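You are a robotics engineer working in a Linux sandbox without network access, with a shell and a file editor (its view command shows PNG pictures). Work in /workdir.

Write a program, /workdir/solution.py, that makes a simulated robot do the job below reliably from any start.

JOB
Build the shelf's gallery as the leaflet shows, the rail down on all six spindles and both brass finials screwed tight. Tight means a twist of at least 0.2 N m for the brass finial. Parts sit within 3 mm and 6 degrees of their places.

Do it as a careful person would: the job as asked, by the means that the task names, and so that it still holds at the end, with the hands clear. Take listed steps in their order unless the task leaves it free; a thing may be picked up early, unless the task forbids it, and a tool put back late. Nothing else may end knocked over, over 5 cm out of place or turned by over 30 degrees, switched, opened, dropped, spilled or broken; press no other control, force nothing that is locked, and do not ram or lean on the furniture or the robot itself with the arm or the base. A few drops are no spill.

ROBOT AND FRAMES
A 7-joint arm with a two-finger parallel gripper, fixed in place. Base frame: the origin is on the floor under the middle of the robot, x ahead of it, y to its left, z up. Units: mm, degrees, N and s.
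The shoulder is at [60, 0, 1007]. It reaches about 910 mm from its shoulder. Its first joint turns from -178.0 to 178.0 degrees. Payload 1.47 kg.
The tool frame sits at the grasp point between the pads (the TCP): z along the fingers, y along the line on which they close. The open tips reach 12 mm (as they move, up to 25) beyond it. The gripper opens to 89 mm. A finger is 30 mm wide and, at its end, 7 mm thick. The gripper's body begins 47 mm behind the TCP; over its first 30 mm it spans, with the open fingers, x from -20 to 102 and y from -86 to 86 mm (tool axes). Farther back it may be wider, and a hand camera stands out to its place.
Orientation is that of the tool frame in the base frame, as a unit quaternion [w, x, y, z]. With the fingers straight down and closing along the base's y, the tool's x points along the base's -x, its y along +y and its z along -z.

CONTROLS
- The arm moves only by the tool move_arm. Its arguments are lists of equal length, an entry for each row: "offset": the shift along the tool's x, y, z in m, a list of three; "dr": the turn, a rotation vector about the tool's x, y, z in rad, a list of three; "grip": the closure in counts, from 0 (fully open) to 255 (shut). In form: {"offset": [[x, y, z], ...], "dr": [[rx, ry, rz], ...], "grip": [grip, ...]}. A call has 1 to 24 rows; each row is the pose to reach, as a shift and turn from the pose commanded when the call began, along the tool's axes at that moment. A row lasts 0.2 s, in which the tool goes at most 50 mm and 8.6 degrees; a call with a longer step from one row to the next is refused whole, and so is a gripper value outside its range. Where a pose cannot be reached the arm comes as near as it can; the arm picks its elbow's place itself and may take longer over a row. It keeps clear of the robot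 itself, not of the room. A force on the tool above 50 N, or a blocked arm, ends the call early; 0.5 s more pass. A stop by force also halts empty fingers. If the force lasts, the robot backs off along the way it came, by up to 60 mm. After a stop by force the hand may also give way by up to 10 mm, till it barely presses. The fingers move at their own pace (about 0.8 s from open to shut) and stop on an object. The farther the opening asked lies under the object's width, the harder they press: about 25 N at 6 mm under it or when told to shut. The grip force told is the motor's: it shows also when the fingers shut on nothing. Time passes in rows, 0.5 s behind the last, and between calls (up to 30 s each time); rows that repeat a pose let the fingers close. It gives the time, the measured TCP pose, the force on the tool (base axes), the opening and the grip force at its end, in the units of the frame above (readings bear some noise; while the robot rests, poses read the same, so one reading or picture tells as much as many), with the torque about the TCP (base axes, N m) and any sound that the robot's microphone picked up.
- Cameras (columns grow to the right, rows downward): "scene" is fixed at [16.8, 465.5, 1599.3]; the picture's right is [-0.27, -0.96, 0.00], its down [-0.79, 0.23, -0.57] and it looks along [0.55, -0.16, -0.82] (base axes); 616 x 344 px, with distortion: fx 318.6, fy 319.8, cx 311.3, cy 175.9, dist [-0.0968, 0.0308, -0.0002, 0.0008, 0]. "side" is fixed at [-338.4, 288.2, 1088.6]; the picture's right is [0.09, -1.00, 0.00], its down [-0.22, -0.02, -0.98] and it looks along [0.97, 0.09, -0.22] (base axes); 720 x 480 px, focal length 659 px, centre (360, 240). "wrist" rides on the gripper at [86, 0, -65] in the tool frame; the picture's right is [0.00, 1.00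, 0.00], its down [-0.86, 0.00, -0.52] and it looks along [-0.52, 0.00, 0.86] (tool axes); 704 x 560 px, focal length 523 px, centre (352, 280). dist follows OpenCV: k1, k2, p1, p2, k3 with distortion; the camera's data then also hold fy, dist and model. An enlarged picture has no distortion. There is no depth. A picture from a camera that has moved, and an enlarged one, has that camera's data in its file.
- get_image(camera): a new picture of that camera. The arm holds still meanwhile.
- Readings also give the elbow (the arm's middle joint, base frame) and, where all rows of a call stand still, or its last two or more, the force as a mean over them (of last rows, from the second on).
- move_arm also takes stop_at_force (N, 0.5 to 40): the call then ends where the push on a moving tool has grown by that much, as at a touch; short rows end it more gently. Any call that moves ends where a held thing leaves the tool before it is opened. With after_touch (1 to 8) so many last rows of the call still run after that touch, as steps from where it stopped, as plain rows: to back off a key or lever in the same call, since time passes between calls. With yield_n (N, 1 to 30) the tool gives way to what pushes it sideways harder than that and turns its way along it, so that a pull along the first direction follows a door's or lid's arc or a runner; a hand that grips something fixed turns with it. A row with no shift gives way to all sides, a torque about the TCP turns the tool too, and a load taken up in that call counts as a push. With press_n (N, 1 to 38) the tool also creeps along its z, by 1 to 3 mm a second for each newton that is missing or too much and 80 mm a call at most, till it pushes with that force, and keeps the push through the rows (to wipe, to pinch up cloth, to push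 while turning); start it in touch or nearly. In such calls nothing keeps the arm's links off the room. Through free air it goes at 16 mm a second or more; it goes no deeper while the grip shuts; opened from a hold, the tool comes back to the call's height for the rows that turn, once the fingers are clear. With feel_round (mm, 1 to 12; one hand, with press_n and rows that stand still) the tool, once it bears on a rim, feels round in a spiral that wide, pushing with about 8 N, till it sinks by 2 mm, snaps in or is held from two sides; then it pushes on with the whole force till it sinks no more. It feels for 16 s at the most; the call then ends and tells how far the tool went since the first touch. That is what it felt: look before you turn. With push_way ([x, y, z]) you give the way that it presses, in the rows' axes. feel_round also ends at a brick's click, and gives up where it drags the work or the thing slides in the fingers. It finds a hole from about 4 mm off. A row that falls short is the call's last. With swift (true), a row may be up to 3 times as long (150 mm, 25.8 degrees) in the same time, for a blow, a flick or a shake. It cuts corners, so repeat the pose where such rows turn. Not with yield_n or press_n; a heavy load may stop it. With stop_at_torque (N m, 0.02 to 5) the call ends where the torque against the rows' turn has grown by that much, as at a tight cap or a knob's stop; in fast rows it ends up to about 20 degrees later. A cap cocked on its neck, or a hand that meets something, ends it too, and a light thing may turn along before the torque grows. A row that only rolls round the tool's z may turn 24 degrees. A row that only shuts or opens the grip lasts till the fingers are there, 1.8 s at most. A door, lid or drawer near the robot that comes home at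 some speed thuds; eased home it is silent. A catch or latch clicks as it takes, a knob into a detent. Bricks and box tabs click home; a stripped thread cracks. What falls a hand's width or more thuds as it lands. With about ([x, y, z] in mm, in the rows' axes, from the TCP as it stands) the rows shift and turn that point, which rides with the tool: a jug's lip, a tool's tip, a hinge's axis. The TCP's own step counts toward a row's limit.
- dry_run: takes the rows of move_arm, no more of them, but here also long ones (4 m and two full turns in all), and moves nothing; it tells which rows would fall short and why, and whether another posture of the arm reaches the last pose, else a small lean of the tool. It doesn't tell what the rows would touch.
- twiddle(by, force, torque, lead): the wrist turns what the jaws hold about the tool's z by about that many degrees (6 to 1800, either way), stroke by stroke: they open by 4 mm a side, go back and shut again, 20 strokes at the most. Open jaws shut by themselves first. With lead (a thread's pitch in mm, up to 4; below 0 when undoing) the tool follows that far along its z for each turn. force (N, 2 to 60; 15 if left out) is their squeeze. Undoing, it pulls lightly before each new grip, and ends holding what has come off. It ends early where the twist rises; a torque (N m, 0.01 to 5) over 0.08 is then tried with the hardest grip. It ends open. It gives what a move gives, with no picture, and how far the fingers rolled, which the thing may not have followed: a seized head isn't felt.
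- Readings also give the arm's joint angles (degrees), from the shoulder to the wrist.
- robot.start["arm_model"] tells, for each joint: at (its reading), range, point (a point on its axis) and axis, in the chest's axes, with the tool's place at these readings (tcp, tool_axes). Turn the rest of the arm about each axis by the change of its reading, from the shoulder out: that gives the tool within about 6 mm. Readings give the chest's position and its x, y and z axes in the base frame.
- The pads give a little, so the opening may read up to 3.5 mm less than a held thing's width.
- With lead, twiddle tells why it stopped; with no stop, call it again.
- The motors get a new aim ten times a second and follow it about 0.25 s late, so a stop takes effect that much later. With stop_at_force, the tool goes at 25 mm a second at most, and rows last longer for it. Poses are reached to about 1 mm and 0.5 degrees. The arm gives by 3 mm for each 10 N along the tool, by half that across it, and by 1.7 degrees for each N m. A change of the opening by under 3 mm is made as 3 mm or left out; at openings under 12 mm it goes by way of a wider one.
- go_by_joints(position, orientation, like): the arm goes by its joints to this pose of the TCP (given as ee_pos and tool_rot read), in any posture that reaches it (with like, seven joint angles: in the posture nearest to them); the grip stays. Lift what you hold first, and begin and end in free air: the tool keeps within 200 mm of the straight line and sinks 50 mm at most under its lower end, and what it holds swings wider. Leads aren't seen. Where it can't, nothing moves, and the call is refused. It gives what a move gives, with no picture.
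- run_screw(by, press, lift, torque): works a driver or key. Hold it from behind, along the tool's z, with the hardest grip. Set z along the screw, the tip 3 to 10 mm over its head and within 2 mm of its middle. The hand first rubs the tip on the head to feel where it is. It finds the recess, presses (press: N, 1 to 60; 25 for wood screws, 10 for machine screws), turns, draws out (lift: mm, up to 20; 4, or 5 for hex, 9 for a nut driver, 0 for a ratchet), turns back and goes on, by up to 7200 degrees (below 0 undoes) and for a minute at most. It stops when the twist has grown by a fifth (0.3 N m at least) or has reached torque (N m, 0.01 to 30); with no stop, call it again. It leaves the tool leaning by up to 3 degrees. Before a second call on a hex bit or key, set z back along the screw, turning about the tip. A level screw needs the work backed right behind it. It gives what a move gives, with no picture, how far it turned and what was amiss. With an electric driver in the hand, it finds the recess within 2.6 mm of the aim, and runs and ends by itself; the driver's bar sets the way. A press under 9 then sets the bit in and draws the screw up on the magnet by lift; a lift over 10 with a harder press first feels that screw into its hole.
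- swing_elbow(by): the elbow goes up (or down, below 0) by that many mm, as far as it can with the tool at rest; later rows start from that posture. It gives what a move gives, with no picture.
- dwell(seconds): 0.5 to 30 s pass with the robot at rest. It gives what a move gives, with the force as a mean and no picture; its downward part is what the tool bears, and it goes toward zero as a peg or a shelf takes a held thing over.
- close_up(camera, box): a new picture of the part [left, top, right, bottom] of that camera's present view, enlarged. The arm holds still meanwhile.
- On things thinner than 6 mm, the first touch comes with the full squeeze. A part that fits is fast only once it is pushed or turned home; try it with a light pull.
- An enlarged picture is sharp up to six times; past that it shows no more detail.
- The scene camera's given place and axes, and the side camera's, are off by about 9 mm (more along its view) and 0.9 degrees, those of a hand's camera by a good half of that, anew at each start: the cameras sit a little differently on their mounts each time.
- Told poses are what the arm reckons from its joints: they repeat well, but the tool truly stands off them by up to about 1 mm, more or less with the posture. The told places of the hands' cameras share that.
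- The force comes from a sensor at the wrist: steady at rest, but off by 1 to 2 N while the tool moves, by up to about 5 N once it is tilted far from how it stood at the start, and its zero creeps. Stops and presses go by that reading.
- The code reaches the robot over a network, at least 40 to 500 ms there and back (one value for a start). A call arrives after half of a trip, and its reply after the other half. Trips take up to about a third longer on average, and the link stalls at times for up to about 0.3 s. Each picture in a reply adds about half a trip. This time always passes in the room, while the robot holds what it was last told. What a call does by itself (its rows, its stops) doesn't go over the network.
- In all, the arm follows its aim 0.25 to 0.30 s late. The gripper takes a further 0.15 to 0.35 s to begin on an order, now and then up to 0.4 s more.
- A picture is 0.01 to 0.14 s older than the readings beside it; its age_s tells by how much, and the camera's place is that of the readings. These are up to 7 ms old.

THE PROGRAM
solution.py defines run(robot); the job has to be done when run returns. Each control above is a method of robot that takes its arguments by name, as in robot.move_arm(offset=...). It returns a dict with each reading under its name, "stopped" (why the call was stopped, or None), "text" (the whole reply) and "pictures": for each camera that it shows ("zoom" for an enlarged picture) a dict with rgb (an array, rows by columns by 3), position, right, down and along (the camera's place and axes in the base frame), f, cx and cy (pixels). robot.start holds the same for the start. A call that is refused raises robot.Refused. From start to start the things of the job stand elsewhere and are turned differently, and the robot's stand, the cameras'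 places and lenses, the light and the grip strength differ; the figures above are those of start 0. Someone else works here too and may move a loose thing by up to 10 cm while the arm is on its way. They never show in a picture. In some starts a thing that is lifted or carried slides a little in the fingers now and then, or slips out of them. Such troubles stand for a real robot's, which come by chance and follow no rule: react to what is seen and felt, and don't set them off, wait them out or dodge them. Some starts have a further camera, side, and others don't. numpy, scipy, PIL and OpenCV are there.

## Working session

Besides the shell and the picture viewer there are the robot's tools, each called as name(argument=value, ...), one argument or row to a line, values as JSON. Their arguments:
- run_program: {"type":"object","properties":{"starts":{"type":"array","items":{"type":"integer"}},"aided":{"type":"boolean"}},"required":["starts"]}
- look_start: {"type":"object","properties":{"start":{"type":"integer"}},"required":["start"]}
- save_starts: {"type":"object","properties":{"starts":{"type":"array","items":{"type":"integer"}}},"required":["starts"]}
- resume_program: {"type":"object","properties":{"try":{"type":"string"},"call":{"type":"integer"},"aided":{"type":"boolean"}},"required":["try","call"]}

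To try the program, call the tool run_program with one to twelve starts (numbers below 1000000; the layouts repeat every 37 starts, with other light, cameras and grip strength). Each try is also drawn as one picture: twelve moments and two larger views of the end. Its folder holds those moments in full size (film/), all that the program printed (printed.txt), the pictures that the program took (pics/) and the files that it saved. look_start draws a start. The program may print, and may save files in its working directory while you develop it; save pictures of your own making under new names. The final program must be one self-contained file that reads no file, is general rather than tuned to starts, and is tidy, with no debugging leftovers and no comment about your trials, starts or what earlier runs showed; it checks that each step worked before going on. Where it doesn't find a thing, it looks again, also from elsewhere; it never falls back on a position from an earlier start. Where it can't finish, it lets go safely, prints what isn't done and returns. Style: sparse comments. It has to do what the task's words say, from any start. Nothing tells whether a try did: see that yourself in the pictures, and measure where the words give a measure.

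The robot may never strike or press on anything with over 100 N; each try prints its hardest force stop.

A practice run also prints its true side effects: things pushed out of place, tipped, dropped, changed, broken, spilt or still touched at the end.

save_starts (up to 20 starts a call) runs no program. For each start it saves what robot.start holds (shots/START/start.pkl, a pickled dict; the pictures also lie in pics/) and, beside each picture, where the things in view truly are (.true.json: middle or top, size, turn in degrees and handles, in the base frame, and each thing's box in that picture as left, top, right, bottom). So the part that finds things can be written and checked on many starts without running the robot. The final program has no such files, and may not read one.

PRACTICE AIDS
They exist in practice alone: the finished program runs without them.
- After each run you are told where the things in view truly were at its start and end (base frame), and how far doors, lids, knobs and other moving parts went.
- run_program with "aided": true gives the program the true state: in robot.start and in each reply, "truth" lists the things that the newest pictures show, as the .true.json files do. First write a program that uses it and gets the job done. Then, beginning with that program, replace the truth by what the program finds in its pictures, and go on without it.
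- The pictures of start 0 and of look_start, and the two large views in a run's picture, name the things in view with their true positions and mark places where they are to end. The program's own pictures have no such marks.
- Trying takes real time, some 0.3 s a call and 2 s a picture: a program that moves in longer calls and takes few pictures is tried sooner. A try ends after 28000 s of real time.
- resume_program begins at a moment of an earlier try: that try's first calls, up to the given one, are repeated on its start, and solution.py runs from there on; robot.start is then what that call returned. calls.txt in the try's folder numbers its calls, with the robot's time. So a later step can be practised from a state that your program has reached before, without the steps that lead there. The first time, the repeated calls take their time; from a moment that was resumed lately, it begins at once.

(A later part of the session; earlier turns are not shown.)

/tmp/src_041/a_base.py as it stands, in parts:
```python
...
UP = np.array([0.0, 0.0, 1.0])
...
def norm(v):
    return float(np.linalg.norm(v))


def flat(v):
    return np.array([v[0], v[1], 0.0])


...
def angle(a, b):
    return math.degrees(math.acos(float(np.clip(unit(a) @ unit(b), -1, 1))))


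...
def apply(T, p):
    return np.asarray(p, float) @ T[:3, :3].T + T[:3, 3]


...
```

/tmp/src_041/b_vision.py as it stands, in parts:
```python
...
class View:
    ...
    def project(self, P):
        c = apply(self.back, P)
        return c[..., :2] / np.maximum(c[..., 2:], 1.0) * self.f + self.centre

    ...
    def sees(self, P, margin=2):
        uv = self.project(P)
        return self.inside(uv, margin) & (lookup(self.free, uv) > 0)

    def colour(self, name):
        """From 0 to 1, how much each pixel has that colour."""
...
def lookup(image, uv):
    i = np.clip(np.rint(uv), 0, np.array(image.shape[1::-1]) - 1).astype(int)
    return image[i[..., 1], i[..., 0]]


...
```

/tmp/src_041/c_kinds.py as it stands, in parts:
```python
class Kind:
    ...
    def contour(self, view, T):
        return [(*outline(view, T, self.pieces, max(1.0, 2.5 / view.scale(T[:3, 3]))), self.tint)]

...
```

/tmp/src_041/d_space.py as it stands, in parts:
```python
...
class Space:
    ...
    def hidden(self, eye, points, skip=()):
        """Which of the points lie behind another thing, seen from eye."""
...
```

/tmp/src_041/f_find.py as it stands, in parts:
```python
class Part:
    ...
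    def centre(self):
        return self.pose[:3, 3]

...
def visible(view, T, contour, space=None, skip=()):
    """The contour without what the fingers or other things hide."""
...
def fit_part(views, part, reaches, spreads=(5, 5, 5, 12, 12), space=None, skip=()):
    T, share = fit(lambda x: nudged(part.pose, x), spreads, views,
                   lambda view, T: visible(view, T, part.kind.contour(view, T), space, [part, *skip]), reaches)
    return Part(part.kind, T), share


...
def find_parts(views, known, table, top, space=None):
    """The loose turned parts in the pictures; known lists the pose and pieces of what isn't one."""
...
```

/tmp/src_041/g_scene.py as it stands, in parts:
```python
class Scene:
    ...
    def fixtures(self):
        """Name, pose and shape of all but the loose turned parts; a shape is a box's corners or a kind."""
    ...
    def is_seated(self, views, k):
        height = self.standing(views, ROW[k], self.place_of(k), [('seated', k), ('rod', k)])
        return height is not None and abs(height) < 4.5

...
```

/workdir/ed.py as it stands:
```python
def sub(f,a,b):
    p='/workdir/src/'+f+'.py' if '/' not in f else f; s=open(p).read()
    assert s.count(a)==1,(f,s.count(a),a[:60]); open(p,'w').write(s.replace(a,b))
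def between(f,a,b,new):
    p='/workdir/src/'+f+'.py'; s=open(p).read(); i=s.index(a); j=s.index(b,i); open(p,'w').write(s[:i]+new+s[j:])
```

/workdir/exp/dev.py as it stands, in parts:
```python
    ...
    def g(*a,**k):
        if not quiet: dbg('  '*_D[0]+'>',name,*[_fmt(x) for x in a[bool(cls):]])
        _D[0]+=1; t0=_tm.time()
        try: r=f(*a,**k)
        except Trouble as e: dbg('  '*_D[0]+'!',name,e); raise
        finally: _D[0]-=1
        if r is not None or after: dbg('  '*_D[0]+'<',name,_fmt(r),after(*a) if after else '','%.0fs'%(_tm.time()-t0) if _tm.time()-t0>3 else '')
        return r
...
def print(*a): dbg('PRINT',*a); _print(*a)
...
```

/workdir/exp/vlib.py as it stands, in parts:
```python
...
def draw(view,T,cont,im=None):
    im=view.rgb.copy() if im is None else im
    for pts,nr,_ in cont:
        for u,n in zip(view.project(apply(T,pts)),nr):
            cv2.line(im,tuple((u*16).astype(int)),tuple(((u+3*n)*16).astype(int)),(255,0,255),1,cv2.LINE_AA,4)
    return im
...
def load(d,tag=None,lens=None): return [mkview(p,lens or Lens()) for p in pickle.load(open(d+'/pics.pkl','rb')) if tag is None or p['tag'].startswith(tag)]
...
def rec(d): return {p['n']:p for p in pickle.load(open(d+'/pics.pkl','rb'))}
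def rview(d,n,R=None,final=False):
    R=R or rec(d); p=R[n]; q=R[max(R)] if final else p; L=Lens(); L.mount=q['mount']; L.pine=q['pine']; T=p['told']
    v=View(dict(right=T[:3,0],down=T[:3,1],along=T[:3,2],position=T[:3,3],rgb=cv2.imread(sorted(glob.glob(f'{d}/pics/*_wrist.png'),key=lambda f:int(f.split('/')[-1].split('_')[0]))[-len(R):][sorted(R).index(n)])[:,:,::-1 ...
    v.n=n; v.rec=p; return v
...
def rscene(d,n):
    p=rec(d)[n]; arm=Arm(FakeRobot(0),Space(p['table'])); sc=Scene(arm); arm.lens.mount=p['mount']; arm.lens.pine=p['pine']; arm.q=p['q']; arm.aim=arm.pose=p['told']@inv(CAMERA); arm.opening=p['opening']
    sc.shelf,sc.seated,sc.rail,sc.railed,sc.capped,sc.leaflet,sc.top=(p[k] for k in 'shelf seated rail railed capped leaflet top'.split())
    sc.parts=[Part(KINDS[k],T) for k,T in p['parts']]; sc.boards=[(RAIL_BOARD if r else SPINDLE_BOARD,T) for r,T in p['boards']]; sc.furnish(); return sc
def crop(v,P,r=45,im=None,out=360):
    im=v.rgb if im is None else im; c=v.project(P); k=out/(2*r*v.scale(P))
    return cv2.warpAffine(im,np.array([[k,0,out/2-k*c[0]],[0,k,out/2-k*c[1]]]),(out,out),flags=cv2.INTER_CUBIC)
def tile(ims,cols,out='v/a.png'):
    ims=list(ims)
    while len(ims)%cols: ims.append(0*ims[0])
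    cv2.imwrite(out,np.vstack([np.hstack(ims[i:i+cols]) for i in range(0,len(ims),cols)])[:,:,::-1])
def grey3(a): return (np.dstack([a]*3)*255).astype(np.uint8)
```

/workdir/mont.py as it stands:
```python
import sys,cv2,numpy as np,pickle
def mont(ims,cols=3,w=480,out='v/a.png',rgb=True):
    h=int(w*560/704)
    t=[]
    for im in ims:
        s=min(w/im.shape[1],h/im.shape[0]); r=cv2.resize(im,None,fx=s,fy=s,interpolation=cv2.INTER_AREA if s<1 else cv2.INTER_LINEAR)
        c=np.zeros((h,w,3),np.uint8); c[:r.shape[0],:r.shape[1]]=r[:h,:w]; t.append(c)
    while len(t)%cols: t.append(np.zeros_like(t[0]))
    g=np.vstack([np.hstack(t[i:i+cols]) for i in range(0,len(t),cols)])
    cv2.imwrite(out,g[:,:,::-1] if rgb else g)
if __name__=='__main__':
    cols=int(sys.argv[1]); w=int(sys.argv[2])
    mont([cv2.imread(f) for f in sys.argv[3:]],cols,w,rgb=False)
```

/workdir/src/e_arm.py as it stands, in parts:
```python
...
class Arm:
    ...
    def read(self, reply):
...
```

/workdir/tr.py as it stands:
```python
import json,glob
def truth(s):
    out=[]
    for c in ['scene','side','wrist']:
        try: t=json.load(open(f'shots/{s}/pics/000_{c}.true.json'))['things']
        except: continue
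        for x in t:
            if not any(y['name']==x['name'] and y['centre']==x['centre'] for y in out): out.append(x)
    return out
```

```bash
cd /workdir && cat > /tmp/p.py <<'E'
exec(open('/workdir/exp/vlib.py').read())
ims=[]
for s,lo,hi,P in ((62,110,126,(92,523,787)),(61,50,62,(664,52,787)),(71,68,76,(742,270,787))):
    d='runs/045_start%d'%s; R=rec(d); ns=[n for n in R if lo<=n<=hi]; print(s,ns)
    for n in ns: print('  ',n,[T[:3,3].round().tolist() for k,T in R[n]['parts'] if 'white' in k])
E
python3 /tmp/p.py; grep -n "inspect " runs/045_start62/log.txt | head -5 | cut -c1-150; head -n 30 runs/045_start61/calls.txt | tail -n 3; sed -n 4,14p runs/045_start61/log.txt | cut -c1-150; python3 -c "
import pickle
print([p['n'] for p in pickle.load(open('runs/045_start61/pics.pkl','rb'))][:30])"
```

```text
62 [112, 118, 120, 122, 125]
   112 [[135.0, 566.0, 788.0], [93.0, 523.0, 787.0]]
   118 [[135.0, 566.0, 788.0], [93.0, 523.0, 787.0]]
   120 [[135.0, 566.0, 788.0], [93.0, 523.0, 787.0]]
   122 [[135.0, 566.0, 788.0], [93.0, 523.0, 787.0]]
   125 [[135.0, 566.0, 788.0]]
61 [50, 52, 54, 56, 58, 60, 62]
   50 [[269.0, 559.0, 787.0], [311.0, 602.0, 787.0], [706.0, 93.0, 788.0]]
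   52 [[269.0, 559.0, 787.0], [311.0, 602.0, 787.0], [706.0, 93.0, 788.0]]
   54 [[269.0, 559.0, 787.0], [311.0, 602.0, 787.0], [706.0, 93.0, 788.0]]
   56 [[269.0, 559.0, 787.0], [311.0, 602.0, 787.0], [706.0, 93.0, 788.0]]
   58 [[269.0, 559.0, 787.0], [311.0, 602.0, 787.0], [706.0, 93.0, 788.0]]
   60 [[269.0, 559.0, 787.0], [311.0, 602.0, 787.0], [706.0, 93.0, 788.0]]
   62 [[269.0, 559.0, 787.0], [311.0, 602.0, 787.0], [706.0, 93.0, 788.0]]
71 [71, 74, 76]
   71 [[163.0, 647.0, 789.0], [126.0, 600.0, 789.0], [742.0, 271.0, 788.0]]
   74 [[163.0, 647.0, 789.0], [126.0, 600.0, 789.0], [742.0, 271.0, 788.0]]
   76 [[163.0, 647.0, 789.0], [126.0, 600.0, 789.0]]
14:  < inspect white spindle@[506.2  10.1 787.6]/0 share 0.76 d [0.03 0.01 0.  ] r [-0.01  0.06 -0.  ] [73, 76] 8s
34:  < inspect white spindle@[554.4  45.4 787.4]/0 share 0.70 d [ 0.05 -0.42 -0.19] r [ 0.42 -0.2   0.  ] [98, 100] 7s
53:  < inspect green spindle@[142.  473.8 787.4]/0 share 0.78 d [-0.02  0.03  0.11] r [ 0.03  0.08 -0.  ] [120, 122] 7s
72:  < inspect white spindle@[135.2 566.  788. ]/0 share 0.80 d [ 0.01  0.   -0.03] r [0.02 0.01 0.  ] [141, 143] 9s
92:  < inspect green spindle@[548.  -46.5 787.4]/0 share 0.76 d [-0.01 -0.02 -0.02] r [-0.02 -0.01  0.  ] [164, 166] 5s
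28 42.9 s go_by_joints
29 43.1 s get_image
30 46.1 s go_by_joints
> handle_rail
    < fit_rail (T[485.6 252.8 763.1] z[-0.   -0.01  1.  ] 0.96)  17s
  < inspect_rail None T[485.6 252.8 763.1] z[-0.   -0.01  1.  ] 37s
  < rail_grasp (33.12 G(psi0 lean0 x0 z18 open36.0 w22))  
> seat_next
    ! inspect the white spindle is not where it was
  ! seat_next the white spindle is not where it was
PRINT looking again: the white spindle is not where it was
> put_away
  #46 move_arm 11 {'stop_at_force': 8} p [654.3 147.8 934.9] F [ 0.3 -0.4  0.9] w 88.8 
> survey
[3, 5, 7, 9, 11, 13, 15, 17, 19, 21, 23, 25, 27, 29, 31, 33, 35, 37, 39, 41, 43, 45, 48, 50, 52, 54, 56, 58, 60, 62]
```

```bash
cd /workdir && sed -n 225,353p src/f_find.py
```

```text
        raise Trouble('the table does not show')
    return max(options, key=lambda o: o[0])[1]


def within(outline, P):
    """How far a point lies inside an outline."""
    return cv2.pointPolygonTest(outline, (float(P[0]), float(P[1])), True)


def find_leaflet(plan, table, shelf):
    def paper(view):
        size = int(14 * view.scale(view.on_level(view.centre, table))) | 1
        return cv2.morphologyEx(view.colour('white'), cv2.MORPH_CLOSE, np.ones((size, size), np.uint8))
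    white = plan.layer(paper, table)
    terms = [(white, 0.6, (-205, 205, 3, 25)), (white, 0.4, (-205, 205, 25, 100)), (white, -1, (-210, 210, -25, -3)),
             (white, -0.1, (-240, -213, -10, 25)), (white, -0.1, (213, 240, -10, 25))]
    T, score = plan.match(terms, table, bearing(shelf[:3, 3]) - 90 + np.arange(-70, 71, 1.5))
    return T if score > 0.6 else None


def find_boards(plan, table, taken, rail):
    """The boards that show, as corners and pose; taken is where none can lie, rail where one may be hidden."""
    level = table + BOARD_HEIGHT
    grey = plan.layer(lambda view: view.colour('grey') + 0.8 * view.colour('white'), level)
    boards = []
    for corners in (SPINDLE_BOARD, SPINDLE_BOARD, RAIL_BOARD):
        x, y, _ = corners.max(0)
        inner = np.where(rail, 0.6, grey * (1 - taken)).astype(np.float32)
        outer = np.where(rail | taken, 0.3, grey).astype(np.float32)
        T, score = plan.match([(inner, 1, (-x, x, -y, y))] + surround(outer, -1, x, y, 12), level, range(0, 180, 2))
        T, share = fit_block(plan.views, T, corners, 'grey', (5, 2.5, 1.5), (6, 6, 1, 3))
        if score > 0.1 and share > 0.25:
            boards.append((corners, T))
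            taken = taken | plan.cover(T, corners)
    return boards


def templates(view, kind, R, P, scale, size):
    """A part's silhouette and the band round it, drawn at scale pixels per millimetre."""
    shrink = scale / view.scale(P)
    shapes = [(view.project(apply(pose(R, P), p)) - view.project(P)) * shrink + size for p in kind.rough]
    inside = paint((2 * size + 1,) * 2, shapes)
    band = cv2.dilate(inside, np.ones((7, 7), np.uint8)) - cv2.dilate(inside, np.ones((3, 3), np.uint8))
    return inside.astype(np.float32), band.astype(np.float32)


def guesses(tint):
    """The ways in which a part of that colour may rest: kind, turn and height of its middle above the support."""
    for kind in (WHITE, GREEN, POST, FINIAL):
        if kind.tint == tint:
            yield kind, np.eye(3), -kind.foot + (10 if kind in (WHITE, GREEN) else 0)
            for tilt in kind.tilts:
                for deg in range(0, 180, 15) if kind.reversible else range(0, 360, 30):
                    yield kind, turn(UP, deg) @ turn([0, 1, 0], tilt), kind.resting_height(tilt)


def best_guesses(layers, tint, around, reach, table):
    """The parts of that colour near a point that explain most of the pictures, and how well they do."""
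    scale, size = 0.7, 32
    half = size + int((reach + 30) * scale)
    span = np.arange(-reach, reach + 1, 1.5)
    grid = box(span, span, (0, BOARD_HEIGHT, SHELF_HEIGHT)).reshape(len(span), -1, 3) + [around[0], around[1], table]
    patches = []
    for view, (evidence, own, unknown) in layers.items():
        if view.inside(view.project(around), -20 * view.scale(around)):
            shrink = scale / view.scale(around)
            M = np.column_stack([np.eye(2) * shrink, half - view.project(around) * shrink])
            evidence, own, unknown = (cv2.warpAffine(a, M, (2 * half + 1,) * 2) for a in (evidence, own, unknown))
            patches.append((view, M, (evidence * unknown, own * unknown, unknown)))
    found = []
    for kind, R, height in guesses(tint) if patches else ():
        score = seen = whole = 0
        for view, M, (evidence, own, known) in patches:
            inside, band = templates(view, kind, R, np.array([around[0], around[1], table + 5 + height]), scale, size)
            uv = view.project(grid + height * UP) @ M[:, :2].T + M[:, 2] - size
            gain, spill, area = (cv2.matchTemplate(a, b, cv2.TM_CCORR) for a, b in ((evidence, inside), (own, band), (known, inside)))
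            score = score + sample(gain - 0.8 * spill * area / band.sum(), uv)
            seen, whole = seen + sample(area, uv), max(whole, inside.sum())
        if kind.pegged and R[2, 2] == 1:
            score = score * (grid[..., 2] == table + BOARD_HEIGHT)
        i = np.unravel_index(np.argmax(score), grid.shape[:2])
        found.append((score[i], Part(kind, pose(R, grid[i] + height * UP)), score[i] / max(seen[i], whole)))
    found.sort(key=lambda f: -f[0])
    return [(part, quality) for score, part, quality in found[:8] if score > 0.7 * found[0][0] and quality > 0.15]


def identify(views, layers, tint, around, table, space):
    """The part of that colour near a point, or None."""
    options = best_guesses(layers, tint, around, 40, table)
    options = options and best_guesses(layers, tint, options[0][0].centre, 10, table)
    fits = [(*fit_part(views, part, (4, 2, 1.2), space=space), quality) for part, quality in options]
    fits = [(share + 0.3 * quality, part) for part, share, quality in fits
            if share > (0.38 if tint == 'brass' else 0.5) + 1.2 * max(0, 0.35 - quality)]
    return max(fits, key=lambda f: f[0])[1] if fits else None


def find_parts(views, known, table, top, space=None):
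    """The loose turned parts in the pictures; known lists the pose and pieces of what isn't one."""
    unknown = {view: view.free.astype(np.float32) for view in views}

    def explain(T, pieces, margin):
        for view in views:
            unknown[view] *= 1 - cv2.dilate(silhouette(view, T, pieces), np.ones((int(2 * margin * view.scale(T[:3, 3])) | 1,) * 2, np.uint8))

    for T, pieces in known:
        explain(T, pieces, 3)
    parts = []
    for tint in ('green', 'brass', 'white'):
        seeds, layers = [], {}
        for view in views:
            own = view.colour(tint)
            other = np.max([view.colour(t) for t in ('green', 'brass', 'white') if t != tint], 0)
            layers[view] = (2 * own - 1 + other * (1 - own), own, unknown[view])
            scale = view.scale(view.on_level(view.centre, table + 35))
            own = cv2.resize(own * unknown[view], None, fx=0.5 / scale, fy=0.5 / scale, interpolation=cv2.INTER_AREA)
            blob = cv2.GaussianBlur(own, (0, 0), 2.2) - cv2.GaussianBlur(own, (0, 0), 8)
            for v, u in np.argwhere((blob > 0.25) & (blob == cv2.dilate(blob, np.ones((7, 7), np.uint8)))):
                seeds.append((blob[v, u], view, (np.array([u, v]) + 0.5) * 2 * scale - 0.5))
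        failed = []
        for _, view, uv in sorted(seeds, key=lambda seed: -seed[0]):
            around = view.on_level(uv, table + (15 if tint == 'brass' else 35))
            while lookup(unknown[view], uv) and within(top, around) > -25 and not any(norm(around - P) < 15 for P in failed):
                part = identify(views, layers, tint, around, table, space)
                if part and within(top, part.centre) > -5 and all(norm(part.centre - p.centre) > 10 for p in parts):
                    parts.append(part)
                    explain(part.pose, part.kind.rough, 2)
                else:
                    failed.append(around)
    return parts
```

```bash
cd /workdir && cat > /tmp/p.py <<'E'
exec(open('/workdir/exp/vlib.py').read())
ims=[]
for s,ns,P in ((62,(120,122),(92,523,787)),(61,(43,45),(664,52,787)),(71,(71,74),(742,270,787))):
    d='runs/045_start%d'%s; P=np.array(P,float); sc=rscene(d,ns[-1]); views=[rview(d,n) for n in ns]
    part=min(sc.parts,key=lambda p:norm(p.centre-P))
    known=[(T, shape.rough if isinstance(shape, Kind) else [shape]) for name, T, shape in sc.fixtures() if name != 'shelf' and name[0] != 'board']
    found=find_parts(views,known,sc.space.table,sc.top)
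    q,share=fit_part(views, part, (2, 1.2), (1, 1, 1, 3, 3), sc.space)
    print(s,[(p.kind.name,p.centre.round().tolist()) for p in found],'fit',share,q.centre-part.centre)
    for v in views:
        ims+= [crop(v,P,60,draw(v,q.pose,visible(v,q.pose,q.kind.contour(v,q.pose),sc.space,[part])),300),crop(v,P,60,grey3(v.colour('white')),300)]
tile(ims,4)
E
python3 /tmp/p.py
```

```text
62 [('green spindle', [142.0, 474.0, 787.0]), ('finial', [15.0, 536.0, 752.0]), ('white spindle', [135.0, 566.0, 788.0])] fit 0.6470588235294118 [-0.13 -0.18 -0.07]
61 [('green spindle', [713.0, 1.0, 789.0]), ('post', [806.0, 110.0, 778.0]), ('white spindle', [706.0, 93.0, 788.0])] fit 0.5200945626477541 [-0.53 -1.81  0.32]
71 [('post', [782.0, 197.0, 777.0]), ('finial', [650.0, 176.0, 751.0])] fit 0.47107438016528924 [ 0.74  0.24 -0.07]
```

View /workdir/v/a.png

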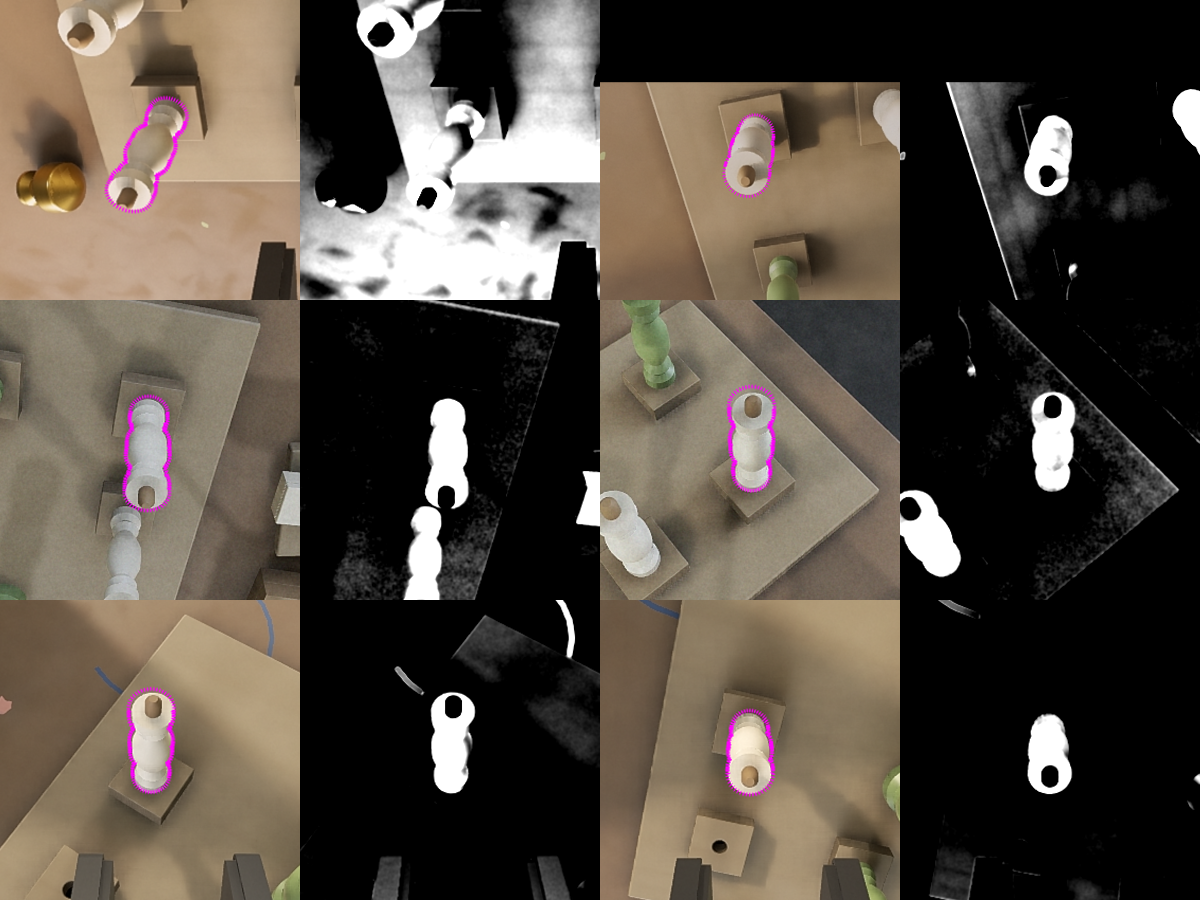

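```bash
cd /workdir && PYTHONPATH=. python3 - <<'E'
from ed import *
between('g_scene','    def standing(self','    def is_seated(','''    def showing(self, views, part, reaches, spreads, skip=()):
        """A part as its edges and its colour show near its pose, or None."""
        seen, share = fit_part(views, part, reaches, spreads, self.space, skip)
        kind = part.kind
        core = apply(seen.pose, kind.points[np.abs(kind.points[:, 2]) < kind.head][::5] * 0.6)
        colours = [lookup(v.colour(kind.tint), v.project(core))[v.sees(core) & ~self.space.hidden(v.eye, core, [part, *skip])] for v in views]
        return seen if share > 0.4 and np.mean(np.concatenate(colours + [[0]])) > 0.4 else None

    def standing(self, views, kind, place, skip):
        """How high over a place a part of that kind stands upright, or None."""
        part = self.showing(views, Part(kind, place), (4, 2, 1, 0.6), (1.5, 1.5, 4, 4, 4), skip)
        if part and norm(flat(part.centre - place[:3, 3])) < 5 and angle(part.axis, UP) < 6:
            return part.centre[2] - place[2, 3]

''')
E
cat > exp/gone.py <<'E'
exec(open('/workdir/exp/vlib.py').read())
from multiprocessing import Pool
def rate(sc,views,part):
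    seen,share=fit_part(views,part,(2,1.2),(1,1,1,3,3),sc.space); kind=part.kind
    core=apply(seen.pose,kind.points[np.abs(kind.points[:,2])<kind.head][::5]*0.6)
    c=[lookup(v.colour(kind.tint),v.project(core))[v.sees(core)&~sc.space.hidden(v.eye,core,[part])] for v in views]
    return share,np.mean(np.concatenate(c+[[0]]))
def one(d):
    R=rec(d); ns=sorted(R); out=[]; L=open(d+'/log.txt').read(); past=[]
    for m in re.finditer(r'< inspect .*\[(\d+), (\d+)\]',L):
        a,b=int(m[1]),int(m[2]); sc=rscene(d,b); views=[rview(d,a,R),rview(d,b,R)]
        T=[(t['name'],np.array(t.get('centre') or t.get('middle'))) for n in (a,b) for t in R[n]['truth']]
        ghosts=[g for g in past if all(norm(g.centre-p.centre)>18 for p in sc.parts)]
        for part in sc.parts+ghosts:
            pts=apply(part.pose,part.kind.points[::9])
            if sum(v.sees(pts).all() and sc.space.hidden(v.eye,pts,[part]).mean()<0.3 for v in views)<2: continue
            off=min(norm(c-part.centre) for n,c in T)
            out.append((d[5:],b,part.kind.name,off,part in ghosts,*rate(sc,views,part)))
        past+=[p for p in sc.parts if all(norm(p.centre-g.centre)>10 for g in past)]
    return out
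A=sum(Pool(2).map(one,sorted(glob.glob('runs/045_*')+glob.glob('runs/041_*')+glob.glob('runs/035_*'))),[])
real=[a for a in A if a[3]<5]; fake=[a for a in A if a[3]>9]
print(len(real),len(fake))
for a in sorted(real,key=lambda a:min(a[5],a[6]))[:14]: print('real',a[:3],np.round(a[3:],2))
for a in sorted(fake,key=lambda a:-min(a[5],a[6]))[:14]: print('fake',a[:3],np.round(a[3:],2))
E
timeout 570 python3 exp/gone.py
```

```text
605 273
real ('035_start31', 206, 'finial') [4.49 0.   0.22 0.96]
real ('035_start36', 518, 'finial') [4.9  0.   0.27 0.92]
real ('045_start60', 399, 'finial') [1.2  0.   0.35 0.84]
real ('045_start60', 112, 'white spindle') [1.41 0.   0.59 0.46]
real ('041_start55', 312, 'finial') [2.95 0.   0.48 0.8 ]
real ('035_start49', 554, 'finial') [2.76 0.   0.5  0.9 ]
real ('035_start48', 155, 'post') [2.53 0.   0.51 0.95]
real ('035_start49', 505, 'finial') [2.44 0.   0.53 0.87]
real ('035_start66', 205, 'white spindle') [0.95 0.   0.53 0.72]
real ('045_start70', 132, 'finial') [4.6  0.   0.57 0.96]
real ('041_start58', 113, 'white spindle') [1.92 0.   0.72 0.58]
real ('045_start62', 100, 'white spindle') [0.66 0.   0.71 0.59]
real ('045_start71', 264, 'white spindle') [1.9  0.   0.61 0.98]
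real ('045_start71', 239, 'post') [2.24 0.   0.61 0.98]
fake ('035_start31', 454, 'finial') [10.13  0.    0.23  0.58]
fake ('035_start107', 293, 'finial') [9.74 0.   0.2  0.74]
fake ('045_start67', 292, 'finial') [10.25  0.    0.19  0.74]
fake ('045_start60', 352, 'finial') [10.41  0.    0.17  0.65]
fake ('045_start62', 425, 'finial') [12.78  0.    0.15  0.54]
fake ('035_start36', 566, 'finial') [11.75  0.    0.14  0.65]
fake ('035_start31', 474, 'finial') [9.56 0.   0.14 0.81]
fake ('041_start36', 283, 'white spindle') [51.24  1.    0.13  0.17]
fake ('041_start56', 401, 'finial') [11.57  0.    0.13  0.76]
fake ('035_start32', 116, 'finial') [15.13  0.    0.13  0.72]
fake ('035_start42', 317, 'finial') [12.23  0.    0.12  0.49]
fake ('041_start36', 438, 'finial') [11.44  0.    0.12  0.48]
fake ('035_start36', 497, 'white spindle') [59.56  1.    0.11  0.17]
fake ('045_start65', 95, 'white spindle') [71.52  1.    0.11  0.24]
```

```bash
cd /workdir && ls src && wc -l src/* && grep -n "fit_part(views, part, (2, 1.2)" src/*.py
```

```text
a_base.py
b_vision.py
c_kinds.py
d_space.py
e_arm.py
f_find.py
g_scene.py
h_plan.py
i_job.py
   162 src/a_base.py
   282 src/b_vision.py
    59 src/c_kinds.py
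   101 src/d_space.py
   250 src/e_arm.py
   353 src/f_find.py
   300 src/g_scene.py
   223 src/h_plan.py
   413 src/i_job.py
  2143 total
src/g_scene.py:168:            return covered(part) and fit_part(views, part, (2, 1.2), (1, 1, 1, 3, 3), self.space)[1] < 0.65
```

```bash
cd /workdir && cat src/g_scene.py
```

```text
class Scene:
    """Where the things are, kept up to date from wrist pictures, and how far the gallery is built."""

    def __init__(self, arm):
        self.arm, self.space = arm, arm.space
        self.shelf = self.rail = self.leaflet = self.top = None
        self.parts, self.boards, self.doubts = [], [], []
        self.surveys = 0
        self.seated, self.capped, self.railed = set(), set(), False

    def slot(self, k, height=0):
        return self.shelf @ pose(np.eye(3), SLOTS[k] + height * UP)

    def place_of(self, k):
        """Where the middle of the spindle or post of a slot belongs."""
        return self.slot(k, -ROW[k].foot)

    def rail_place(self):
        return shifted(self.shelf, (RAIL_LEVEL + RAIL[:, 2].max()) * UP)

    def finial_place(self, k):
        return self.slot(k, RAIL_LEVEL + np.ptp(RAIL[:, 2]) - FINIAL.foot)

    def doubted(self, part):
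        return any(norm(flat(part.centre - P)) < 30 for P in self.doubts)

    def lacks(self):
        """Whether something that is still needed has not been found."""
        needed = [ROW[k] for k in range(len(ROW)) if k not in self.seated] + [FINIAL] * (2 - len(self.capped))
        found = [part.kind for part in self.parts if not self.doubted(part)]
        return any(found.count(kind) < needed.count(kind) for kind in needed) or (self.rail is None and not self.railed)

    def fixtures(self):
        """Name, pose and shape of all but the loose turned parts; a shape is a box's corners or a kind."""
        out = [('shelf', self.shelf, SHELF)] + [(('rod', k), self.slot(k), ROD) for k in (0, 7)]
        out += [(('seated', k), self.place_of(k), ROW[k]) for k in self.seated]
        out += [(('finial', k), self.finial_place(k), FINIAL) for k in self.capped]
        if self.railed or self.rail is not None:
            out.append(('rail', self.rail_place() if self.railed else self.rail, RAIL))
        if self.leaflet is not None:
            out += [('leaflet', self.leaflet, LEAFLET), ('sheet', self.leaflet @ SHEET_LEAN, SHEET)]
        for i, (corners, T) in enumerate(self.boards):
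            blocks = BARS if corners is RAIL_BOARD else [HOLDER + p for p in HOLDERS]
            out += [(('board', i, j), T, block) for j, block in enumerate([corners] + blocks)]
        return out

    def furnish(self):
        things = self.fixtures() + [(part, part.pose, part.kind) for part in self.parts]
        self.space.solids = {name: Solid(T, shape.points if isinstance(shape, Kind) else shape) for name, T, shape in things}

    def sweep(self, middle, stations):
        """Pictures from high up, wherever the arm can go; a station is a radius and a bearing from middle."""
        views = []
        for radius, offset in stations:
            P = flat(self.arm.model.shoulder) + radius * heading(middle + offset) + self.space.table * UP
            if self.top is None or within(self.top, P) > -40:
                with suppress(Trouble):
                    self.arm.travel(self.arm.aimed(P, 450, middle + offset, 35 if radius > 600 else 25))
                views.append(self.arm.look())
        return views

    def overview(self, wide=False):
        stations = [(490, d) for d in (-38, -13, 13, 38)] + [(690, d) for d in (46, 23, 0, -23, -46)]
        if wide:
            stations = ([(530, d) for d in (-65, -45, -25, 0, 25, 45, 65)] + [(730, d) for d in (68, 52, 36, 18, -18, -36, -52, -68)]
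                        + [(400, d) for d in (-40, 0, 40)])
        aside = (0, 5, -5, 9, -9)[self.surveys % 5]
        self.surveys += 1
        return self.sweep(bearing(self.shelf[:3, 3] - self.arm.model.shoulder) + aside, stations)

    def begin(self):
        """Finds the shelf, learns the camera's mount and the table's height on it, and finds the rest."""
        arm, lens = self.arm, self.arm.lens
        camera = arm.robot.start['pictures']['scene']
        eye, ray = np.array(camera['position']), np.array(camera['along'])
        middle = bearing(eye + ray * (self.space.table - eye[2]) / ray[2] - arm.model.shoulder)
        arm.rise(320)
        views = []
        for station in [(radius, d) for radius in (530, 690) for d in (10, -10, 30, -30, 50, -50, 75, -75)]:
            views += self.sweep(middle, [station])
            self.shelf, score = find_row(views, self.space.table + SHELF_HEIGHT, (), False)
            if score > 0.8:
                break
        else:
            raise Trouble('the shelf is nowhere to be seen')
        wide = self.overview()
        self.shelf, _ = find_row(wide, self.shelf[2, 3], (), False)
        strip = apply(self.shelf, box(range(-160, 161, 8), (-14, 14), [0]))
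        lens.pine = np.median(np.vstack([lookup(v.logs, v.project(strip))[v.sees(strip)] for v in wide]), 0)
        for view in wide:
            view.adopt(lens)
        self.leaflet = find_leaflet(Plan(wide, self.space.table), self.space.table, self.shelf)
        self.furnish()
        close = []
        out = bearing(self.shelf[:3, 1] * np.sign(self.shelf[:3, 1] @ (self.shelf[:3, 3] - arm.model.shoulder)))
        for x, swing, tilt in ((0, -90, 0), (-100, 0, 0), (0, 0, 35), (100, 0, 0), (0, 90, 0)):
            arm.travel(arm.aimed(self.shelf[:3, 3] + x * heading(out + 90), 270, out + swing, tilt))
            close.append(arm.look())
        mount, row, error = calibrate(close, self.shelf)
        if error > 1.2:
            raise Trouble('the pictures of the shelf do not agree')
        lens.mount = mount
        self.space.table = row[2, 3] - SHELF_HEIGHT
        for view in wide + close:
            view.adopt(lens)
        self.shelf = max((slid(row, [0, 0, 0, deg]) for deg in (0, 180)), key=lambda T: fit_block(close, T, SHELF, 'pine', (2, 1))[1])
        self.top = find_table(Plan(wide, self.space.table), self.space.table)
        self.take_stock(wide)

    def survey(self, wide=False):
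        """Looks over the whole table again."""
        views = self.overview(wide)
        if not self.track_shelf(views):
            before = self.shelf
            row, _ = find_row(views, self.space.table + SHELF_HEIGHT, self.seated, self.railed)
            self.shelf, self.space.solids = row if row[:3, 0] @ before[:3, 0] > 0 else slid(row, [0, 0, 0, 180]), {}
            if not self.track_shelf(views):
                self.shelf = before
                self.furnish()
                raise Trouble('the shelf is not to be found')
        self.audit(views)
        self.take_stock(views)

    def take_stock(self, views):
        table = self.space.table
        plan = Plan(views, table)
        self.leaflet = find_leaflet(plan, table, self.shelf)
        taken = plan.cover(self.shelf, SHELF) | (1 - plan.cover(np.eye(4), np.column_stack([self.top, np.zeros(4)])))
        if self.leaflet is not None:
            taken |= plan.cover(self.leaflet, LEAFLET * [1.3, 2, 1])
        self.rail = None
        if not self.railed:
            rough = max((plan.match(rail_pattern(plan, z), z, range(180)) for z in table + np.array([10, 28, 95])), key=lambda m: m[1])
            rail, share = fit_rail(views, rough[0])
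            self.rail = rail if rough[1] > 0.5 and share > 0.5 else None
        self.boards = find_boards(plan, table, taken, 0 * taken if self.rail is None else plan.cover(self.rail, RAIL * [1, 1.3, 1]))
        self.find_loose(views)
        self.boards = [(corners, T if corners is RAIL_BOARD else self.board_way(views, T)) for corners, T in self.boards]
        self.furnish()

    def board_way(self, views, T):
        """A spindle board's pose, turned so that its holders are where spindles stand or holes show."""
        def signs(T):
            holes = apply(T, HOLDERS)
            standing = sum(any(norm(flat(p.centre - P)) < 8 and p.kind.pegged for p in self.parts) for P in holes)
            dark = [lookup(cv2.dilate(v.spots(v.scale(P)), np.ones((7, 7))), v.project(P)) for v in views for P in holes if v.sees(P)]
            return standing + 3 * np.mean(dark or [0])
        return max((T, slid(T, [0, 0, 0, 180])), key=signs)

    def find_loose(self, views):
        """Renews the loose parts that the pictures cover."""
        known = [(T, shape.rough if isinstance(shape, Kind) else [shape]) for name, T, shape in self.fixtures()
                 if name != 'shelf' and name[0] != 'board']
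        found = find_parts(views, known, self.space.table, self.top)

        def same(a, b):
            return norm(a.centre - b.centre) < 18 and a.kind.tint == b.kind.tint

        def covered(part):
            points, itself = apply(part.pose, part.kind.points[::9]), [p for p in self.parts if same(p, part)]
            return sum(v.sees(points).all() and self.space.hidden(v.eye, points, itself).mean() < 0.3 for v in views) >= 2

        def gone(part):
            if any(norm(part.centre - T[:3, 3]) < 10 for T, _ in known) or any(same(part, new) and covered(new) for new in found):
                return True
            return covered(part) and fit_part(views, part, (2, 1.2), (1, 1, 1, 3, 3), self.space)[1] < 0.65

        kept = [old for old in self.parts if not gone(old)]
        self.parts = kept + [new for new in found if not any(same(old, new) for old in kept) and (covered(new) or len(views) > 4)]
        self.furnish()

    def shelf_contour(self, view, T):
        """The shelf's top with its free holes and rods; once the rail is on, what stands under it as well."""
        free = [SLOTS[k] for k in range(1, 7) if k not in self.seated]
        contour = [(*outline(view, T, [SHELF[1::2]], 5), 'pine'), hole_contour(view, T, free, HOLE_RADIUS)]
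        for k in {0, 7} - self.capped:
            foot = RAIL_LEVEL + 13 if self.railed else RAIL_LEVEL if k in self.seated else 0
            points, normals = outline(view, T, [p + SLOTS[k] for p in ROD.pieces], 2)
            contour.append((points[points[:, 2] > foot + 1], normals[points[:, 2] > foot + 1], 'brass'))
        contour = visible(view, T, contour, self.space, ['shelf', ('rod', 0), ('rod', 7)])
        for k, kind in enumerate(ROW if self.railed else ()):
            part = (*outline(view, T, [p + SLOTS[k] - kind.foot * UP for p in kind.rough], 4), kind.tint)
            contour += visible(view, T, [part], self.space, ['shelf', ('rod', k), ('seated', k)])
        return contour

    def track_shelf(self, views):
        """Refines the shelf's pose; False if it isn't near where it was."""
        start = pose(self.shelf[:3, :3], [*self.shelf[:2, 3], self.space.table + SHELF_HEIGHT])
        best, most = None, 0.3
        for along in (0, 5, -5):
            T, share = fit(lambda x: slid(start, x + [along, 0, 0, 0]), (3, 3, 0.5, 0.7), views, self.shelf_contour, (4, 2, 1, 0.7))
            if share > most:
                best, most = T, share + 0.04
        if best is not None:
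            self.shelf = best
            self.furnish()
        return best is not None

    def showing(self, views, part, reaches, spreads, skip=()):
        """A part as its edges and its colour show near its pose, or None."""
        seen, share = fit_part(views, part, reaches, spreads, self.space, skip)
        kind = part.kind
        core = apply(seen.pose, kind.points[np.abs(kind.points[:, 2]) < kind.head][::5] * 0.6)
        colours = [lookup(v.colour(kind.tint), v.project(core))[v.sees(core) & ~self.space.hidden(v.eye, core, [part, *skip])] for v in views]
        return seen if share > 0.4 and np.mean(np.concatenate(colours + [[0]])) > 0.4 else None

    def standing(self, views, kind, place, skip):
        """How high over a place a part of that kind stands upright, or None."""
        part = self.showing(views, Part(kind, place), (4, 2, 1, 0.6), (1.5, 1.5, 4, 4, 4), skip)
        if part and norm(flat(part.centre - place[:3, 3])) < 5 and angle(part.axis, UP) < 6:
            return part.centre[2] - place[2, 3]

    def is_seated(self, views, k):
        height = self.standing(views, ROW[k], self.place_of(k), [('seated', k), ('rod', k)])
        return height is not None and abs(height) < 4.5

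    def finial_height(self, views, k):
        """How far the finial on a rod stands above the rail, or None."""
        height = self.standing(views, FINIAL, shifted(self.finial_place(k), 2 * UP), [('finial', k), ('rod', k), 'rail'])
        return None if height is None else height + 2

    def audit(self, views):
        """Takes from the pictures how far the gallery is built."""
        covered = bool(self.capped)
        if len(self.seated) == len(ROW) and not covered:
            rail, share = fit(lambda x: nudged(self.rail_place(), x), (2, 1, 5, 3, 1.5, 0.3), views,
                              lambda view, T: visible(view, T, rail_contour(view, T)[:2]), (6, 3, 1.5, 0.7))
            covered = share > 0.5
            self.railed = covered and (apply(rail, RAIL) - apply(self.rail_place(), RAIL))[:, 2].max() < 3
        if not covered:
            self.railed = False
            self.seated = {k for k in range(len(ROW)) if self.is_seated(views, k)}
        self.furnish()
        if self.railed:
            self.capped = {k for k in (0, 7) if self.finial_height(views, k) is not None}
            self.furnish()

    def check_gallery(self):
        """Audits the gallery from close by, and returns the pictures."""
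        views = []
        for x in sorted((-115, 115), key=lambda x: norm(apply(self.shelf, [x, 0, 0]) - self.arm.pose[:3, 3])):
            for side in (1, -1) if not views else (-1, 1):
                points = apply(self.shelf, box(x + np.linspace(-75, 75, 4), [0], [45]))
                self.arm.travel(self.arm.viewpoint(points, 280, list(self.space.solids), side=UP + side * self.shelf[:3, 1]))
                views.append(self.arm.look())
        if not self.track_shelf(views):
            raise Trouble('the shelf is not where it was')
        self.audit(views)
        return views

    def close_views(self, points, distance, skip, count=2):
        views = []
        for _ in range(count):
            self.arm.travel(self.arm.viewpoint(points, distance, skip, [v.eye for v in views]))
            views.append(self.arm.look())
        return views

    def inspect(self, part):
        """The part as it shows from close by, with what stands round it."""
        views = self.close_views(apply(part.pose, part.kind.points[::15]), 220, [part])
        self.find_loose(views)
        near = [p for p in self.parts if p.kind is part.kind and norm(p.centre - part.centre) < 45]
        if not near:
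            self.doubts.append(part.centre)
            raise Trouble('the %s is not where it was' % part.kind.name)
        part = min(near, key=lambda p: norm(p.centre - part.centre))
        part.pose = fit_part(views, part, (1.5, 0.8, 0.5), space=self.space)[0].pose
        if angle(part.axis, UP) < 6:
            part.pose = pose(np.eye(3), part.centre)
        self.furnish()
        return part

    def inspect_rail(self):
        """Measures the rail from above and from both sides, and turns its z away from its blind holes."""
        if self.rail is None:
            raise Trouble('the rail is nowhere to be seen')
        views = []
        near = min((-130, 130), key=lambda x: norm(apply(self.rail, [x, 0, 0]) - self.arm.pose[:3, 3]))
        for x, side in ((near, 0.6), (near, -0.9), (0, 0), (-near, -0.6), (-near, 0.9)):
            points = apply(self.rail, box(x + np.linspace(-60, 60, 7), [0], [0]))
            self.arm.travel(self.arm.viewpoint(points, 260, ['rail'], side=UP + side * np.cross(UP, self.rail[:3, 0])))
            views.append(self.arm.look())
        rail, share = fit_rail(views, self.rail, self.space)
        if share < 0.6 or norm(rail[:3, 3] - self.rail[:3, 3]) > 15:
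            raise Trouble('the rail is not where it was')
        darkness = {1: [], -1: []}
        for view in views:
            spots = cv2.dilate(view.spots(view.scale(rail[:3, 3])), np.ones((5, 5)))
            for side in darkness:
                for P in apply(rail, SLOTS[1:-1] + [0, 0, side * 6.5]):
                    if angle(view.eye - P, side * rail[:3, 2]) < 65 and view.sees(P, 8) and not self.space.hidden(view.eye, P[None], ['rail'])[0]:
                        darkness[side].append(lookup(spots, view.project(P)))
        side = max(darkness, key=lambda s: len(darkness[s]))
        if len(darkness[side]) < 3:
            raise Trouble('the faces of the rail do not show')
        holed = np.median(darkness[side]) > 0.12
        self.rail = nudged(rail, [0, 0, 0, 180]) if holed == (side > 0) else rail
        self.furnish()
```

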